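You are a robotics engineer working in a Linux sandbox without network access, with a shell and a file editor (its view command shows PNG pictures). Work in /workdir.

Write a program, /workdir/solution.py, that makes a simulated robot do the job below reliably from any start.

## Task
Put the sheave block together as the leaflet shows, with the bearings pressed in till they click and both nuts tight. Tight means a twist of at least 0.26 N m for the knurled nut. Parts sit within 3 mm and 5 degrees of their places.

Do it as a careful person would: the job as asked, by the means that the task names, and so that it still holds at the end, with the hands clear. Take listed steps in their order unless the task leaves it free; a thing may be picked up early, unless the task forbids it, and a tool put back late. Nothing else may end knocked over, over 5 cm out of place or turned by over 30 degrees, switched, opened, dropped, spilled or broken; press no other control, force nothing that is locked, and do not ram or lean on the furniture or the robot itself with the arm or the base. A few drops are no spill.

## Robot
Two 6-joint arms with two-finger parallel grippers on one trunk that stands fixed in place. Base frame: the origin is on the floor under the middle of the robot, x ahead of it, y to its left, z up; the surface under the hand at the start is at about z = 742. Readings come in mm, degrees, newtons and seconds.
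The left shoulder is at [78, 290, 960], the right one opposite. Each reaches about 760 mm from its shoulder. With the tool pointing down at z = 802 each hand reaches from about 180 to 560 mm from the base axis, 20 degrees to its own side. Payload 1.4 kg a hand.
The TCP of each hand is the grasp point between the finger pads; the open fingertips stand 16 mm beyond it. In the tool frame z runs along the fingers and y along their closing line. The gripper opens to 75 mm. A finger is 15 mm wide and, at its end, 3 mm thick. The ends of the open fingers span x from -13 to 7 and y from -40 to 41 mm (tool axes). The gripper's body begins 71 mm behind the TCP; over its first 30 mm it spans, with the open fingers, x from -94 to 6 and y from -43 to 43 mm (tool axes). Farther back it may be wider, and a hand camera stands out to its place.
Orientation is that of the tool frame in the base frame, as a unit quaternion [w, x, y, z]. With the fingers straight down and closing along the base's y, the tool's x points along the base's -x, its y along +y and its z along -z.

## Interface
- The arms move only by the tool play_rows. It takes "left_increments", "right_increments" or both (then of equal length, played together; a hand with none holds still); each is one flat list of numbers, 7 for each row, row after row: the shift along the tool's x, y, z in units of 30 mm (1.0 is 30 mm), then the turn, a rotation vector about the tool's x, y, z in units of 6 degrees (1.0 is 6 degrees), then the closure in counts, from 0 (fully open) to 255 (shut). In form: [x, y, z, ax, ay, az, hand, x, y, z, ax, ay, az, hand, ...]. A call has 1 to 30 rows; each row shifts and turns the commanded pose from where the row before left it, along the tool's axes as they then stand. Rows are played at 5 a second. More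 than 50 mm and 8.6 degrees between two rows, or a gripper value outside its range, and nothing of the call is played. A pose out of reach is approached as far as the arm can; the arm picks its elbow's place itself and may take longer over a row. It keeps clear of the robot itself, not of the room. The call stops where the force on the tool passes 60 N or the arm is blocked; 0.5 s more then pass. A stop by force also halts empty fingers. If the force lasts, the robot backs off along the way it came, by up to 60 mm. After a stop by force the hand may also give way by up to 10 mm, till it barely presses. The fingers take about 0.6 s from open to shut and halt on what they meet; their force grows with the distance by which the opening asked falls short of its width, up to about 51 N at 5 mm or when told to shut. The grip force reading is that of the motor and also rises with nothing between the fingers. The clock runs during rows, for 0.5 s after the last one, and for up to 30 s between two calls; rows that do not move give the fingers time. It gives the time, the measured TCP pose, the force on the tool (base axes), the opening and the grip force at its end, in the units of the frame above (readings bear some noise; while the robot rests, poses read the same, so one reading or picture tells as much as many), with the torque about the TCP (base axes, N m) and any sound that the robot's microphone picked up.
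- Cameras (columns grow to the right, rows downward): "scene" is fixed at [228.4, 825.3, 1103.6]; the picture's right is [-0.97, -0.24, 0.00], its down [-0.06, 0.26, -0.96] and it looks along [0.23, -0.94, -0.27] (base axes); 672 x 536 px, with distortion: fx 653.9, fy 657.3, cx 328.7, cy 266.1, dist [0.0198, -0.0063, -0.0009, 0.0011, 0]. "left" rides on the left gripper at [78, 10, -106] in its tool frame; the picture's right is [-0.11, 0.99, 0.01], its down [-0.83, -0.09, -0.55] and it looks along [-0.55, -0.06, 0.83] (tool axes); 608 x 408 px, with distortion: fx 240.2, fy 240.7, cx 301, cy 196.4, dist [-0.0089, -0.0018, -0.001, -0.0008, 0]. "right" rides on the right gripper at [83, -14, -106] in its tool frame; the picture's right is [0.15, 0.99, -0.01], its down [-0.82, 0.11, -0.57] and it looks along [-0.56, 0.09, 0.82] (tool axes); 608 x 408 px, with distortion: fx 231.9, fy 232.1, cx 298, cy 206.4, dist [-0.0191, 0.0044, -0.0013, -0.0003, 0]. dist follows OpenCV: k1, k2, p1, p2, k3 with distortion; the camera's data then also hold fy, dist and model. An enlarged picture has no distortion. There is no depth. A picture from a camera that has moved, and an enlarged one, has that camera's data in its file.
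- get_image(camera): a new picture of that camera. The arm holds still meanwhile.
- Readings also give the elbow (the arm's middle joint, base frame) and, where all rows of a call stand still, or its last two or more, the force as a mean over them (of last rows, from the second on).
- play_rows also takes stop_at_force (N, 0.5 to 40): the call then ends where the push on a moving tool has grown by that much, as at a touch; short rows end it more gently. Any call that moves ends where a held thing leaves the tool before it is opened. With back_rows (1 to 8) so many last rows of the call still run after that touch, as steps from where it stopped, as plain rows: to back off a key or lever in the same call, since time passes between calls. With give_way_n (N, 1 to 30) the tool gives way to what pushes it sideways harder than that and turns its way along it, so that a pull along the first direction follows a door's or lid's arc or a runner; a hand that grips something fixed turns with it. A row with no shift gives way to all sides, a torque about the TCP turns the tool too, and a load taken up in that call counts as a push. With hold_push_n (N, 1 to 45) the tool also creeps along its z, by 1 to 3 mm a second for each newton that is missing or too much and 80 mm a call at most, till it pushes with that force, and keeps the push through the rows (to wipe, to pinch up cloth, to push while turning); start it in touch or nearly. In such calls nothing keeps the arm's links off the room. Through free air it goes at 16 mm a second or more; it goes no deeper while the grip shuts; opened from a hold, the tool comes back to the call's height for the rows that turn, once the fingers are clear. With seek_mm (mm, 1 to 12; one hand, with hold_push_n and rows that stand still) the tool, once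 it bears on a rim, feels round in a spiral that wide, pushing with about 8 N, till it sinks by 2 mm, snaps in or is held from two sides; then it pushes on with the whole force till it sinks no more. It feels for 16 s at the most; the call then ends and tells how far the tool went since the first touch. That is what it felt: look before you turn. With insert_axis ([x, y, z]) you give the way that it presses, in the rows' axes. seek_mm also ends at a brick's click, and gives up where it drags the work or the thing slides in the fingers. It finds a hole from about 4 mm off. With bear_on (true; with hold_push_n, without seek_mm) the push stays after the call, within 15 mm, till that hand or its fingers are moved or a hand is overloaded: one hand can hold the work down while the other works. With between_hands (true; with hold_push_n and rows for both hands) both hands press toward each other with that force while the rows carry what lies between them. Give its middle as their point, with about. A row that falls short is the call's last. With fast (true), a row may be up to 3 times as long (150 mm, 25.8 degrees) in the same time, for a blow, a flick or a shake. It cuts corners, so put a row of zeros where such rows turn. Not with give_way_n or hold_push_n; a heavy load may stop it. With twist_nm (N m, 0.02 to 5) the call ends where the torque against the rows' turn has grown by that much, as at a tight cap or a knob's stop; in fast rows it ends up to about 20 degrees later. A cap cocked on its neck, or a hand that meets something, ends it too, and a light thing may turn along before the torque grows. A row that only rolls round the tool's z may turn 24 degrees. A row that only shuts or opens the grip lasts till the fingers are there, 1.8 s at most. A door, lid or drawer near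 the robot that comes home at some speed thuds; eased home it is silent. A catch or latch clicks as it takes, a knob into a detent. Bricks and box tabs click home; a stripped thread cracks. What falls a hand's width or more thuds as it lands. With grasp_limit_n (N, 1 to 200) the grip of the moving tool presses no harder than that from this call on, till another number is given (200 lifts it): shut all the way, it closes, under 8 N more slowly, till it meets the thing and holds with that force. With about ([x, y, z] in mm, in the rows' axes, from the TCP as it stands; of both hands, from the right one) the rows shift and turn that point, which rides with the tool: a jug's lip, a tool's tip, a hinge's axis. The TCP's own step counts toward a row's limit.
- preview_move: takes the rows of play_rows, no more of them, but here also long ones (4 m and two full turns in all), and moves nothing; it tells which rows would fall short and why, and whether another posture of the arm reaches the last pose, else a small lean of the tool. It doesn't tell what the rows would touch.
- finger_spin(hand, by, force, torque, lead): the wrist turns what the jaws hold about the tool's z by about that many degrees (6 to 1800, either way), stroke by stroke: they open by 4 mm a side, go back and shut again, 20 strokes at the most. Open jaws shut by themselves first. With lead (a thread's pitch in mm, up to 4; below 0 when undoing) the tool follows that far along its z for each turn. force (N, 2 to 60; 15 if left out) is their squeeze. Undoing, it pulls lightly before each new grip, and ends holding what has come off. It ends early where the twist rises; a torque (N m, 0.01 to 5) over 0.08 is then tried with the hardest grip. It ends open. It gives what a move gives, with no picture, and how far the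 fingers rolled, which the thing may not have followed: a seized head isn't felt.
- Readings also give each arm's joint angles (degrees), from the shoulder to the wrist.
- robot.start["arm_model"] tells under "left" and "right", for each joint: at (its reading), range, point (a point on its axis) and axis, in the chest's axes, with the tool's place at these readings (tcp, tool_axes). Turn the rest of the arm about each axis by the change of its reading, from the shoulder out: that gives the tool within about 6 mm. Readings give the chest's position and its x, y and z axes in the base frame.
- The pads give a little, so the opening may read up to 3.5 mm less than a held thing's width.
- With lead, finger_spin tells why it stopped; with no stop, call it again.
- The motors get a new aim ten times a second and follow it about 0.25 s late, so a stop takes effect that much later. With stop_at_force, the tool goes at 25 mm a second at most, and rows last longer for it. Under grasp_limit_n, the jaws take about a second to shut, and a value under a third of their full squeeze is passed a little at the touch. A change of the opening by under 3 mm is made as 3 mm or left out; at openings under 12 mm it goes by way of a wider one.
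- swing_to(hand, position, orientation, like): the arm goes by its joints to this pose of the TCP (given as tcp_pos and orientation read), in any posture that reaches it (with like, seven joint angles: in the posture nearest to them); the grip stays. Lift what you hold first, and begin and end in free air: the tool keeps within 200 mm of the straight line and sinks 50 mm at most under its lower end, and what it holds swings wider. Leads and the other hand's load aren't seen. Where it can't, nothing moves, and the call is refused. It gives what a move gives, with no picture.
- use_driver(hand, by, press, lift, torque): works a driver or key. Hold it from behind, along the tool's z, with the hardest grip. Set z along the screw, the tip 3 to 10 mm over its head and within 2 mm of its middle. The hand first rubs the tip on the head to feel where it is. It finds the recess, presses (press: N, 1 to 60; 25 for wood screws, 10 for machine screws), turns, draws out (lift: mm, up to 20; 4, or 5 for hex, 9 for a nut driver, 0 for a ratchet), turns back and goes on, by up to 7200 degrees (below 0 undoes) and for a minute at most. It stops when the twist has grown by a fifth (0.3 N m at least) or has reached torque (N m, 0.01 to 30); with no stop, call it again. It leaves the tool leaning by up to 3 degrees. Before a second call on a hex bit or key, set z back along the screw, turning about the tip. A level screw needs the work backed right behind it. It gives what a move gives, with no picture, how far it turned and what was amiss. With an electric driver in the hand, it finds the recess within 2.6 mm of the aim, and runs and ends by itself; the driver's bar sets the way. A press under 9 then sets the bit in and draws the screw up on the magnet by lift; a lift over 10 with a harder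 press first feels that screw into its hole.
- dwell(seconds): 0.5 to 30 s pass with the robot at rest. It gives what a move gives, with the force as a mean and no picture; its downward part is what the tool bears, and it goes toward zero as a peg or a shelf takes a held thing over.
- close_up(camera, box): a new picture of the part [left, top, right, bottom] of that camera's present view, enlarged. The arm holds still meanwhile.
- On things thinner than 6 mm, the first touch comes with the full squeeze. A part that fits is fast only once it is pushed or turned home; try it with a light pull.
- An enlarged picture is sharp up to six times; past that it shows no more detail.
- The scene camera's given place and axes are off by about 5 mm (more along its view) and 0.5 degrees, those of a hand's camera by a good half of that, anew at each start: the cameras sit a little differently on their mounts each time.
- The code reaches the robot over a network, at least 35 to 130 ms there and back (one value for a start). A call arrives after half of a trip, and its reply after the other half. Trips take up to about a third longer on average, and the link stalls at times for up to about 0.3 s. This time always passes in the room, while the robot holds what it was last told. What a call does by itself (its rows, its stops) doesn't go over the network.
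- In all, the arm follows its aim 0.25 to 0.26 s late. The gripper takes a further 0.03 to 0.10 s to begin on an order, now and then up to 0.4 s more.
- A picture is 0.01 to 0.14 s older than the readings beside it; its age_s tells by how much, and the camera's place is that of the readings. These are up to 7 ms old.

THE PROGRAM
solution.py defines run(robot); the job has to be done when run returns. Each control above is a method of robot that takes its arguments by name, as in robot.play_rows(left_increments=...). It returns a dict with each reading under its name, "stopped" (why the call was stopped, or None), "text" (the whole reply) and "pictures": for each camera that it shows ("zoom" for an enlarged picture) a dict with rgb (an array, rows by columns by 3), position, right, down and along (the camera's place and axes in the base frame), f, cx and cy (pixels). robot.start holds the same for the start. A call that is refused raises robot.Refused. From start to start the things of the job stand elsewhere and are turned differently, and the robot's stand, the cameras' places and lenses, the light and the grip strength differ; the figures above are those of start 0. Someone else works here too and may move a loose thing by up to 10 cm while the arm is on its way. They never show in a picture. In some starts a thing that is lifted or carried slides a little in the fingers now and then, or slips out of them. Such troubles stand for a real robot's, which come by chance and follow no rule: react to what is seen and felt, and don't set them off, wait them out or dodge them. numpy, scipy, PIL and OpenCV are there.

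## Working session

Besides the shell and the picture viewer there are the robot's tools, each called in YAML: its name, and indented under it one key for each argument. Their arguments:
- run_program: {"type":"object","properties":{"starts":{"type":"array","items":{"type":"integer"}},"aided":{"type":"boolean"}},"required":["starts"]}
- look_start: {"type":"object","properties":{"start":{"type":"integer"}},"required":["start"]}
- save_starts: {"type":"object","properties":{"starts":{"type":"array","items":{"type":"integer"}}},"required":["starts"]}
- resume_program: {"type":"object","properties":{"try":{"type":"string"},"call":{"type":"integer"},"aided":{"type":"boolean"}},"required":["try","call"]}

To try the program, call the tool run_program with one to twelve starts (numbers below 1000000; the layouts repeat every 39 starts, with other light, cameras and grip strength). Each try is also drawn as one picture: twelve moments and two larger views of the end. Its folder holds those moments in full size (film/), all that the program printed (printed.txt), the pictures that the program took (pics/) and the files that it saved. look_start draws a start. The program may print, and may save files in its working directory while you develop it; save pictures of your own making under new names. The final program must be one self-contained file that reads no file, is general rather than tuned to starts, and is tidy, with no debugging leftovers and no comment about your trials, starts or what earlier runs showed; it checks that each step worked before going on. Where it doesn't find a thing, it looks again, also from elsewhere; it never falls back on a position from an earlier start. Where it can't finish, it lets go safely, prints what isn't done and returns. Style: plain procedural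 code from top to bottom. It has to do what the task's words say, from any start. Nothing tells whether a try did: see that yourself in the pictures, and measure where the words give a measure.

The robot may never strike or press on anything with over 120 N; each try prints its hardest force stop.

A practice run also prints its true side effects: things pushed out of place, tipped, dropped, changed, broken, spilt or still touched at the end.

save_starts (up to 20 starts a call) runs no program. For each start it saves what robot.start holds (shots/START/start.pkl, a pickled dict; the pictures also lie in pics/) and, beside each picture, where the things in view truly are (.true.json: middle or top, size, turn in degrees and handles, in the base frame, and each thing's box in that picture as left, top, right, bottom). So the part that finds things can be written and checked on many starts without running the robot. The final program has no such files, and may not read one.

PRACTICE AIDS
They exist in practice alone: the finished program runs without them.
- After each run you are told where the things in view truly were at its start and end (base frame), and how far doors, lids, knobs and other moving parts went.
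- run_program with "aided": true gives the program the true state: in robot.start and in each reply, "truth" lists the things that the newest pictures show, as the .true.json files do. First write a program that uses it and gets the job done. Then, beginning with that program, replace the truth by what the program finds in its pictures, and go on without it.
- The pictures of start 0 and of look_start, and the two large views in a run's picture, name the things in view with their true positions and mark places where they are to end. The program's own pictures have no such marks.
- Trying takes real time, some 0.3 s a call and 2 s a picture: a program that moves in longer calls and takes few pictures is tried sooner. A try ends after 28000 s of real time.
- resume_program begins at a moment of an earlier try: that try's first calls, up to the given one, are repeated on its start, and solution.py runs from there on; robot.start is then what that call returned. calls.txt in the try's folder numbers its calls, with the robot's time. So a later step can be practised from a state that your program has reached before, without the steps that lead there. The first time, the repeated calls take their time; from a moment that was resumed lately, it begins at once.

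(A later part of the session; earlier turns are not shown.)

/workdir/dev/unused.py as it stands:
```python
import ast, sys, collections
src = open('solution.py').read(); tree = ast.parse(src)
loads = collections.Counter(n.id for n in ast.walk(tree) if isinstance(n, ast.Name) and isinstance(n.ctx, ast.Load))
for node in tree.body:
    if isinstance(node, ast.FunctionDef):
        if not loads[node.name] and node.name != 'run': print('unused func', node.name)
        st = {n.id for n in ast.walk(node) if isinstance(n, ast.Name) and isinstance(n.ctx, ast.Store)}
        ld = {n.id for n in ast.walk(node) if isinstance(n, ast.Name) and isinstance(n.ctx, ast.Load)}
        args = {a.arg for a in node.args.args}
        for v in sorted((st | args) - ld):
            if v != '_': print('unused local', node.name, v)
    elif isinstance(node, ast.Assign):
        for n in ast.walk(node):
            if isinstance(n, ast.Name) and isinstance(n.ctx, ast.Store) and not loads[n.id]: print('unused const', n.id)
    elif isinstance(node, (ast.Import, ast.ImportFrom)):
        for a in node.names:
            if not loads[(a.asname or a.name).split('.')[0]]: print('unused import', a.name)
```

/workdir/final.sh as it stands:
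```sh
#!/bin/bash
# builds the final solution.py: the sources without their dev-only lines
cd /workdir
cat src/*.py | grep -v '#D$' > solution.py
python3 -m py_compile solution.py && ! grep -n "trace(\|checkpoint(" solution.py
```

```bash
cd /workdir; ./final.sh; awk 'length>120' solution.py; python3 dev/unused.py; wc -l solution.py; grep -n "trace\|#D\|checkpoint\|open(" solution.py; cp solution.py dev/final_v4.py; rm -rf dev/src_v4; cp -r src dev/src_v4; sed -n '/^def bring_back/,/^# ---/p' solution.py
```

```text
unused const _
2080 solution.py
def bring_back(job, thing):
    """Looks closely round the place where a round part was lost, and stands it up, in steps if need be."""
    known = [other for other in job["things"] if other["kind"] != thing["kind"] or other["share"] > SURE]
    for _ in range(3):
        for arm in low_lookouts(job, thing["pose"][:3, 3]):
            take_tiles(job, arm, len(job["views"]))
        pose, share = find_fallen(job, thing, known)
        if share < FAINT:
            return
        stands = thing["share"] and pose[2, 2] > np.cos(6 * DEG) and abs(pose[2, 3] - job["table"] - thing["rest"]) < 3
        thing.update(pose=pose, share=1.0)
        job.update(things=known + [thing], lost=[other for other in job["lost"] if other is not thing], views=[])
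        if not stands:
            stand_up(job, thing)
        if thing["pose"][2, 2] > np.cos(50 * DEG):          # from such a lean it tips onto its foot
            thing["pose"] = make_pose((*thing["pose"][:2, 3], job["table"] + thing["rest"]))
            return


# ---------------------------------------------------------------- the job
```

run_program:
  starts: [1025,1026,1027,1028,1029,1030,1031,1032]

```text
start 1025: the program ran to its end; ended at 1496 s after 1261 calls; force stops 0; side effects: none; picture: runs/053_start1025/film.png
truly, at the start (base frame, mm): pulley wall plate middle [500.0, 2.0, 779.0], turned -92.0 degrees; cover plate middle [398.0, -56.0, 757.0], turned -57.0 degrees; steel pillar middle [282.0, 244.0, 765.0], turned -176.0 degrees; brass spacer middle [376.0, 95.0, 748.0], turned 40.0 degrees; brass spacer middle [257.0, 111.0, 748.0], turned 59.0 degrees; pulley sheave middle [369.0, -353.0, 752.0], turned -69.0 degrees; keeper roller middle [386.0, 209.0, 765.0], turned 143.0 degrees; thick washer middle [463.0, 235.0, 760.0], turned -94.0 degrees; brass spacer middle [276.0, 197.0, 748.0], turned -126.0 degrees; brass spacer middle [415.0, -273.0, 748.0], turned 168.0 degrees; pulley sheave middle [518.0, -291.0, 752.0], turned 58.0 degrees; keeper roller middle [376.0, 163.0, 765.0], turned 29.0 degrees; thick washer middle [468.0, 179.0, 760.0], turned 91.0 degrees; flanged bearing middle [303.0, -350.0, 751.0], turned 45.0 degrees; knurled nut middle [304.0, 58.0, 750.0], turned -53.0 degrees; flanged bearing middle [318.0, 104.0, 751.0], turned -130.0 degrees
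truly, at the end (base frame, mm): pulley wall plate middle [498.0, 2.0, 779.0], turned -92.0 degrees; cover plate middle [499.0, 2.0, 796.0], turned -92.0 degrees; steel pillar middle [499.0, 2.0, 771.0], turned 148.0 degrees; brass spacer middle [501.0, 56.0, 754.0], turned 50.0 degrees; brass spacer middle [501.0, 56.0, 789.0], turned 91.0 degrees; pulley sheave middle [496.0, -52.0, 768.0], turned -9.0 degrees; keeper roller middle [502.0, 96.0, 771.0], turned 133.0 degrees; thick washer middle [501.0, 56.0, 799.0], turned -105.0 degrees; brass spacer middle [496.0, -52.0, 789.0], turned -177.0 degrees; brass spacer middle [497.0, -52.0, 754.0], turned -149.0 degrees; pulley sheave middle [501.0, 56.0, 768.0], turned 101.0 degrees; keeper roller middle [494.0, -92.0, 771.0], turned 1.0 degrees; flanged bearing middle [496.0, -52.0, 776.0], turned 173.0 degrees; knurled nut middle [496.0, -52.0, 808.0], turned -107.0 degrees; flanged bearing middle [501.0, 56.0, 776.0], turned -93.0 degrees; knurled nut middle [501.0, 56.0, 808.0], turned 180.0 degrees
While pressing a bearing in, the right arm stopped: stopped in row 12 (right hand): the arm was blocked; the commanded pose is now the measured one.
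The sheave block is together: both bearings clicked and both nuts are tight.

start 1026: the program ran to its end; ended at 1483 s after 1258 calls; force stops 0; side effects: none; picture: runs/053_start1026/film.png
truly, at the start (base frame, mm): pulley wall plate middle [487.0, 44.0, 781.0], turned 99.0 degrees; cover plate middle [333.0, -15.0, 759.0], turned -85.0 degrees; steel pillar middle [292.0, 208.0, 767.0], turned -152.0 degrees; brass spacer middle [300.0, 176.0, 750.0], turned -23.0 degrees; brass spacer middle [410.0, 324.0, 750.0], turned -88.0 degrees; pulley sheave middle [329.0, -371.0, 754.0], turned 102.0 degrees; keeper roller middle [381.0, 191.0, 767.0], turned 26.0 degrees; thick washer middle [484.0, 282.0, 762.0], turned -89.0 degrees; brass spacer middle [377.0, 372.0, 750.0], turned 1.0 degrees; brass spacer middle [408.0, 120.0, 750.0], turned 162.0 degrees; pulley sheave middle [445.0, -166.0, 754.0], turned -150.0 degrees; keeper roller middle [310.0, 250.0, 767.0], turned -169.0 degrees; thick washer middle [469.0, 227.0, 762.0], turned -100.0 degrees; flanged bearing middle [262.0, 51.0, 753.0], turned -148.0 degrees; knurled nut middle [347.0, -250.0, 752.0], turned -131.0 degrees; flanged bearing middle [506.0, -133.0, 753.0], turned 144.0 degrees
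truly, at the end (base frame, mm): pulley wall plate middle [487.0, 44.0, 781.0], turned 99.0 degrees; cover plate middle [487.0, 44.0, 798.0], turned -81.0 degrees; steel pillar middle [487.0, 44.0, 773.0], turned -71.0 degrees; brass spacer middle [496.0, -9.0, 791.0], turned -67.0 degrees; brass spacer middle [495.0, -9.0, 756.0], turned -128.0 degrees; pulley sheave middle [495.0, -9.0, 770.0], turned -160.0 degrees; keeper roller middle [473.0, 137.0, 773.0], turned 33.0 degrees; thick washer middle [478.0, 97.0, 802.0], turned -82.0 degrees; brass spacer middle [479.0, 97.0, 791.0], turned 130.0 degrees; pulley sheave middle [478.0, 97.0, 770.0], turned -156.0 degrees; keeper roller middle [501.0, -48.0, 773.0], turned 154.0 degrees; thick washer middle [495.0, -8.0, 802.0], turned -95.0 degrees; flanged bearing middle [478.0, 97.0, 778.0], turned -89.0 degrees; knurled nut middle [479.0, 98.0, 810.0], turned -93.0 degrees; knurled nut middle [495.0, -9.0, 810.0], turned -5.0 degrees; leaflet middle [477.0, 734.0, 877.0], turned 77.0 degrees
The sheave block is together: both bearings clicked and both nuts are tight.

start 1027: the program ran to its end; ended at 1658 s after 1368 calls; force stops 0; side effects: none; picture: runs/053_start1027/film.png
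truly, at the start (base frame, mm): pulley wall plate middle [575.0, -10.0, 773.0], turned -97.0 degrees; cover plate middle [432.0, -11.0, 750.0], turned 87.0 degrees; steel pillar middle [491.0, 350.0, 759.0], turned -67.0 degrees; brass spacer middle [438.0, 201.0, 741.0], turned 93.0 degrees; brass spacer middle [642.0, -52.0, 741.0], turned -27.0 degrees; pulley sheave middle [503.0, -223.0, 745.0], turned -106.0 degrees; keeper roller middle [499.0, 21.0, 759.0], turned 108.0 degrees; thick washer middle [571.0, 238.0, 754.0], turned -84.0 degrees; brass spacer middle [498.0, 177.0, 741.0], turned -75.0 degrees; brass spacer middle [436.0, -176.0, 741.0], turned 17.0 degrees; pulley sheave middle [570.0, -359.0, 745.0], turned 166.0 degrees; keeper roller middle [650.0, 74.0, 759.0], turned 8.0 degrees; thick washer middle [577.0, 179.0, 754.0], turned -84.0 degrees; flanged bearing middle [541.0, 327.0, 744.0], turned 142.0 degrees; knurled nut middle [614.0, -183.0, 743.0], turned 35.0 degrees; flanged bearing middle [359.0, -311.0, 744.0], turned -55.0 degrees
truly, at the end (base frame, mm): pulley wall plate middle [556.0, -24.0, 773.0], turned -92.0 degrees; cover plate middle [557.0, -24.0, 790.0], turned 88.0 degrees; steel pillar middle [556.0, -24.0, 765.0], turned -105.0 degrees; brass spacer middle [558.0, 30.0, 782.0], turned 90.0 degrees; brass spacer middle [555.0, -77.0, 782.0], turned -58.0 degrees; pulley sheave middle [555.0, -78.0, 761.0], turned -56.0 degrees; keeper roller middle [554.0, -118.0, 765.0], turned 90.0 degrees; thick washer middle [558.0, 30.0, 793.0], turned -85.0 degrees; brass spacer middle [558.0, 30.0, 747.0], turned -87.0 degrees; brass spacer middle [555.0, -78.0, 747.0], turned 12.0 degrees; pulley sheave middle [558.0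, 30.0, 761.0], turned -138.0 degrees; keeper roller middle [559.0, 70.0, 765.0], turned 3.0 degrees; thick washer middle [555.0, -77.0, 793.0], turned -96.0 degrees; flanged bearing middle [558.0, 30.0, 769.0], turned 137.0 degrees; knurled nut middle [558.0, 30.0, 802.0], turned 45.0 degrees; flanged bearing middle [555.0, -78.0, 769.0], turned -36.0 degrees
Attempt 1 at a bearing failed: the bearing sits askew in the fingers.
Attempt 1 at a spacer failed: the spacer is not where it was.
The sheave block is together: both bearings clicked and both nuts are tight.

start 1028: the program ran to its end; ended at 1414 s after 1132 calls; force stops 0; side effects: none; picture: runs/053_start1028/film.png
truly, at the start (base frame, mm): pulley wall plate middle [487.0, 39.0, 773.0], turned 84.0 degrees; cover plate middle [392.0, 17.0, 751.0], turned -79.0 degrees; steel pillar middle [422.0, 283.0, 760.0], turned 115.0 degrees; brass spacer middle [481.0, -296.0, 742.0], turned -46.0 degrees; brass spacer middle [515.0, 219.0, 742.0], turned -32.0 degrees; pulley sheave middle [519.0, -139.0, 746.0], turned -100.0 degrees; keeper roller middle [476.0, 335.0, 759.0], turned -55.0 degrees; thick washer middle [575.0, 364.0, 754.0], turned -90.0 degrees; brass spacer middle [418.0, 160.0, 742.0], turned -66.0 degrees; brass spacer middle [402.0, -248.0, 742.0], turned -11.0 degrees; pulley sheave middle [394.0, -157.0, 746.0], turned -165.0 degrees; keeper roller middle [477.0, 177.0, 759.0], turned 164.0 degrees; thick washer middle [569.0, 305.0, 754.0], turned -99.0 degrees; flanged bearing middle [322.0, 2.0, 745.0], turned -13.0 degrees; knurled nut middle [337.0, -140.0, 744.0], turned -115.0 degrees; flanged bearing middle [331.0, -89.0, 745.0], turned 88.0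 degrees
truly, at the end (base frame, mm): pulley wall plate middle [485.0, 39.0, 773.0], turned 84.0 degrees; cover plate middle [485.0, 39.0, 790.0], turned -97.0 degrees; steel pillar middle [485.0, 39.0, 766.0], turned 86.0 degrees; brass spacer middle [491.0, 92.0, 783.0], turned -29.0 degrees; pulley sheave middle [479.0, -15.0, 762.0], turned -74.0 degrees; keeper roller middle [496.0, 132.0, 765.0], turned -81.0 degrees; thick washer middle [479.0, -15.0, 794.0], turned -113.0 degrees; brass spacer middle [491.0, 92.0, 748.0], turned -57.0 degrees; brass spacer middle [479.0, -15.0, 783.0], turned 12.0 degrees; pulley sheave middle [491.0, 92.0, 762.0], turned -176.0 degrees; keeper roller middle [475.0, -55.0, 765.0], turned 140.0 degrees; thick washer middle [492.0, 93.0, 794.0], turned -126.0 degrees; flanged bearing middle [479.0, -15.0, 770.0], turned -33.0 degrees; knurled nut middle [479.0, -15.0, 803.0], turned -120.0 degrees; flanged bearing middle [491.0, 92.0, 770.0], turned 108.0 degrees; knurled nut middle [491.0, 92.0, 803.0], turned -144.0 degrees
The sheave block is together: both bearings clicked and both nuts are tight.

start 1029: the program ran to its end; ended at 1502 s after 1199 calls; force stops 0; side effects: none; picture: runs/053_start1029/film.png
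truly, at the start (base frame, mm): pulley wall plate middle [496.0, -21.0, 769.0], turned -85.0 degrees; cover plate middle [352.0, -89.0, 747.0], turned 77.0 degrees; steel pillar middle [450.0, 263.0, 756.0], turned -43.0 degrees; brass spacer middle [515.0, 331.0, 738.0], turned 112.0 degrees; brass spacer middle [317.0, -432.0, 738.0], turned 3.0 degrees; pulley sheave middle [539.0, -315.0, 742.0], turned -93.0 degrees; keeper roller middle [377.0, 94.0, 755.0], turned -2.0 degrees; thick washer middle [505.0, 232.0, 750.0], turned -104.0 degrees; brass spacer middle [442.0, -193.0, 738.0], turned -25.0 degrees; brass spacer middle [489.0, -221.0, 738.0], turned -35.0 degrees; pulley sheave middle [524.0, -430.0, 742.0], turned 164.0 degrees; keeper roller middle [366.0, 203.0, 755.0], turned 36.0 degrees; thick washer middle [489.0, 168.0, 750.0], turned 98.0 degrees; flanged bearing middle [432.0, 224.0, 741.0], turned 91.0 degrees; knurled nut middle [462.0, -445.0, 740.0], turned -166.0 degrees; flanged bearing middle [345.0, 59.0, 741.0], turned 94.0 degrees
truly, at the end (base frame, mm): pulley wall plate middle [496.0, -21.0, 769.0], turned -85.0 degrees; cover plate middle [496.0, -20.0, 786.0], turned 95.0 degrees; steel pillar middle [496.0, -21.0, 762.0], turned -73.0 degrees; brass spacer middle [491.0, 33.0, 744.0], turned 72.0 degrees; brass spacer middle [501.0, -74.0, 779.0], turned 78.0 degrees; pulley sheave middle [501.0, -74.0, 758.0], turned -35.0 degrees; keeper roller middle [505.0, -114.0, 761.0], turned -52.0 degrees; thick washer middle [491.0, 33.0, 790.0], turned -109.0 degrees; pulley sheave middle [491.0, 33.0, 758.0], turned -122.0 degrees; keeper roller middle [487.0, 73.0, 761.0], turned 26.0 degrees; thick washer middle [501.0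, -74.0, 790.0], turned 94.0 degrees; flanged bearing middle [491.0, 33.0, 766.0], turned -9.0 degrees; knurled nut middle [491.0, 33.0, 799.0], turned -129.0 degrees; flanged bearing middle [501.0, -74.0, 766.0], turned 69.0 degrees; knurled nut middle [501.0, -74.0, 799.0], turned -129.0 degrees; leaflet middle [464.0, 678.0, 866.0], turned 90.0 degrees
While pressing a bearing in, the right arm stopped: stopped in row 12 (right hand): the arm was blocked; the commanded pose is now the measured one.
Attempt 1 at a nut failed: the nut sits askew in the fingers.
The sheave block is together: both bearings clicked and both nuts are tight.

start 1030: the program ran to its end; ended at 1515 s after 1284 calls; force stops 0; side effects: none; picture: runs/053_start1030/film.png
truly, at the start (base frame, mm): pulley wall plate middle [538.0, -49.0, 772.0], turned -88.0 degrees; cover plate middle [417.0, -43.0, 750.0], turned -115.0 degrees; steel pillar middle [426.0, 175.0, 759.0], turned 60.0 degrees; brass spacer middle [628.0, -359.0, 741.0], turned 167.0 degrees; brass spacer middle [411.0, 84.0, 741.0], turned 65.0 degrees; pulley sheave middle [422.0, -177.0, 745.0], turned 32.0 degrees; keeper roller middle [509.0, 284.0, 758.0], turned -108.0 degrees; thick washer middle [535.0, 213.0, 754.0], turned -79.0 degrees; brass spacer middle [501.0, 137.0, 741.0], turned 34.0 degrees; brass spacer middle [394.0, 276.0, 741.0], turned 7.0 degrees; pulley sheave middle [422.0, -313.0, 745.0], turned 159.0 degrees; keeper roller middle [487.0, 97.0, 758.0], turned -180.0 degrees; thick washer middle [551.0, 154.0, 754.0], turned -98.0 degrees; flanged bearing middle [496.0, -492.0, 744.0], turned -129.0 degrees; knurled nut middle [465.0, 205.0, 743.0], turned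 47.0 degrees; flanged bearing middle [632.0, -260.0, 744.0], turned -1.0 degrees
truly, at the end (base frame, mm): pulley wall plate middle [536.0, -49.0, 772.0], turned -89.0 degrees; cover plate middle [536.0, -50.0, 789.0], turned -89.0 degrees; steel pillar middle [536.0, -49.0, 765.0], turned 38.0 degrees; brass spacer middle [537.0, -103.0, 747.0], turned 31.0 degrees; pulley sheave middle [535.0, 5.0, 761.0], turned 75.0 degrees; keeper roller middle [534.0, 44.0, 764.0], turned -135.0 degrees; thick washer middle [534.0, 5.0, 793.0], turned -91.0 degrees; brass spacer middle [537.0, -103.0, 782.0], turned -6.0 degrees; brass spacer middle [535.0, 5.0, 782.0], turned -19.0 degrees; pulley sheave middle [537.0, -103.0, 761.0], turned -136.0 degrees; keeper roller middle [538.0, -143.0, 764.0], turned 155.0 degrees; thick washer middle [537.0, -103.0, 793.0], turned -112.0 degrees; knurled nut middle [535.0, 5.0, 802.0], turned 41.0 degrees; flanged bearing middle [535.0, 5.0, 769.0], turned 19.0 degrees; knurled nut middle [537.0, -103.0, 802.0], turned -16.0 degrees; leaflet middle [502.0, 609.0, 869.0], turned 107.0 degrees
The sheave block is together: both bearings clicked and both nuts are tight.

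start 1031: the program ran to its end; ended at 1540 s after 1357 calls; force stops 0; side effects: none; picture: runs/053_start1031/film.png
truly, at the start (base frame, mm): pulley wall plate middle [475.0, -59.0, 780.0], turned 82.0 degrees; cover plate middle [365.0, 28.0, 757.0], turned 102.0 degrees; steel pillar middle [324.0, 172.0, 766.0], turned 118.0 degrees; brass spacer middle [327.0, 257.0, 748.0], turned 61.0 degrees; brass spacer middle [342.0, -396.0, 748.0], turned -158.0 degrees; pulley sheave middle [463.0, -231.0, 752.0], turned -17.0 degrees; keeper roller middle [554.0, 107.0, 766.0], turned 66.0 degrees; thick washer middle [473.0, 291.0, 761.0], turned -89.0 degrees; brass spacer middle [346.0, -204.0, 748.0], turned 111.0 degrees; brass spacer middle [505.0, 138.0, 748.0], turned -93.0 degrees; pulley sheave middle [495.0, -446.0, 752.0], turned -63.0 degrees; keeper roller middle [385.0, 181.0, 766.0], turned 171.0 degrees; thick washer middle [481.0, 235.0, 761.0], turned -83.0 degrees; flanged bearing middle [440.0, 97.0, 751.0], turned 165.0 degrees; knurled nut middle [400.0, -327.0, 750.0], turned 163.0 degrees; flanged bearing middle [407.0, 344.0, 751.0], turned -46.0 degrees
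truly, at the end (base frame, mm): pulley wall plate middle [476.0, -59.0, 780.0], turned 80.0 degrees; cover plate middle [476.0, -59.0, 797.0], turned 80.0 degrees; steel pillar middle [475.0, -59.0, 772.0], turned 86.0 degrees; brass spacer middle [466.0, -112.0, 754.0], turned -106.0 degrees; pulley sheave middle [467.0, -112.0, 768.0], turned 16.0 degrees; keeper roller middle [492.0, 34.0, 772.0], turned 56.0 degrees; thick washer middle [485.0, -6.0, 800.0], turned -115.0 degrees; brass spacer middle [484.0, -6.0, 754.0], turned 126.0 degrees; brass spacer middle [484.0, -6.0, 789.0], turned -118.0 degrees; pulley sheave middle [485.0, -6.0, 768.0], turned 7.0 degrees; keeper roller middle [459.0, -152.0, 772.0], turned 124.0 degrees; thick washer middle [466.0, -112.0, 800.0], turned -110.0 degrees; flanged bearing middle [467.0, -112.0, 776.0], turned 135.0 degrees; knurled nut middle [466.0, -112.0, 809.0], turned -171.0 degrees; flanged bearing middle [485.0, -6.0, 776.0], turned -87.0 degrees; knurled nut middle [485.0, -6.0, 809.0], turned -132.0 degrees
Attempt 1 at a spacer failed: the spacer is not where it was.
The sheave block is together: both bearings clicked and both nuts are tight.

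start 1032: the program ran to its end; ended at 1687 s after 1458 calls; force stops 0; side effects: none; picture: runs/053_start1032/film.png
truly, at the start (base frame, mm): pulley wall plate middle [553.0, 27.0, 770.0], turned -68.0 degrees; cover plate middle [443.0, 33.0, 747.0], turned 105.0 degrees; steel pillar middle [458.0, 199.0, 756.0], turned 115.0 degrees; brass spacer middle [394.0, 155.0, 738.0], turned -66.0 degrees; brass spacer middle [514.0, -70.0, 738.0], turned -171.0 degrees; pulley sheave middle [581.0, -300.0, 742.0], turned -118.0 degrees; keeper roller middle [382.0, 257.0, 756.0], turned -88.0 degrees; thick washer middle [473.0, 362.0, 751.0], turned 116.0 degrees; brass spacer middle [502.0, -197.0, 738.0], turned 138.0 degrees; brass spacer middle [580.0, 149.0, 738.0], turned 153.0 degrees; pulley sheave middle [422.0, -189.0, 742.0], turned -23.0 degrees; keeper roller middle [638.0, 11.0, 756.0], turned -136.0 degrees; thick washer middle [483.0, 299.0, 751.0], turned -111.0 degrees; flanged bearing middle [439.0, -131.0, 741.0], turned 85.0 degrees; knurled nut middle [371.0, 195.0, 740.0], turned 142.0 degrees; flanged bearing middle [574.0, -216.0, 741.0], turned -106.0 degrees
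truly, at the end (base frame, mm): pulley wall plate middle [540.0, 18.0, 770.0], turned -64.0 degrees; cover plate middle [540.0, 18.0, 787.0], turned 116.0 degrees; steel pillar middle [540.0, 18.0, 762.0], turned 99.0 degrees; brass spacer middle [516.0, 67.0, 780.0], turned -15.0 degrees; brass spacer middle [564.0, -30.0, 780.0], turned -144.0 degrees; pulley sheave middle [563.0, -30.0, 758.0], turned -29.0 degrees; keeper roller middle [499.0, 103.0, 762.0], turned -102.0 degrees; thick washer middle [516.0, 67.0, 790.0], turned 127.0 degrees; pulley sheave middle [517.0, 67.0, 758.0], turned 42.0 degrees; keeper roller middle [581.0, -66.0, 762.0], turned -156.0 degrees; thick washer middle [564.0, -31.0, 790.0], turned -115.0 degrees; flanged bearing middle [517.0, 67.0, 767.0], turned 94.0 degrees; knurled nut middle [516.0, 67.0, 799.0], turned 132.0 degrees; knurled nut middle [563.0, -30.0, 799.0], turned -131.0 degrees; leaflet middle [468.0, 778.0, 866.0], turned 76.0 degrees
Attempt 1 at a sheave failed: the sheave is not where it was.
The sheave block is together: both bearings clicked and both nuts are tight.
```

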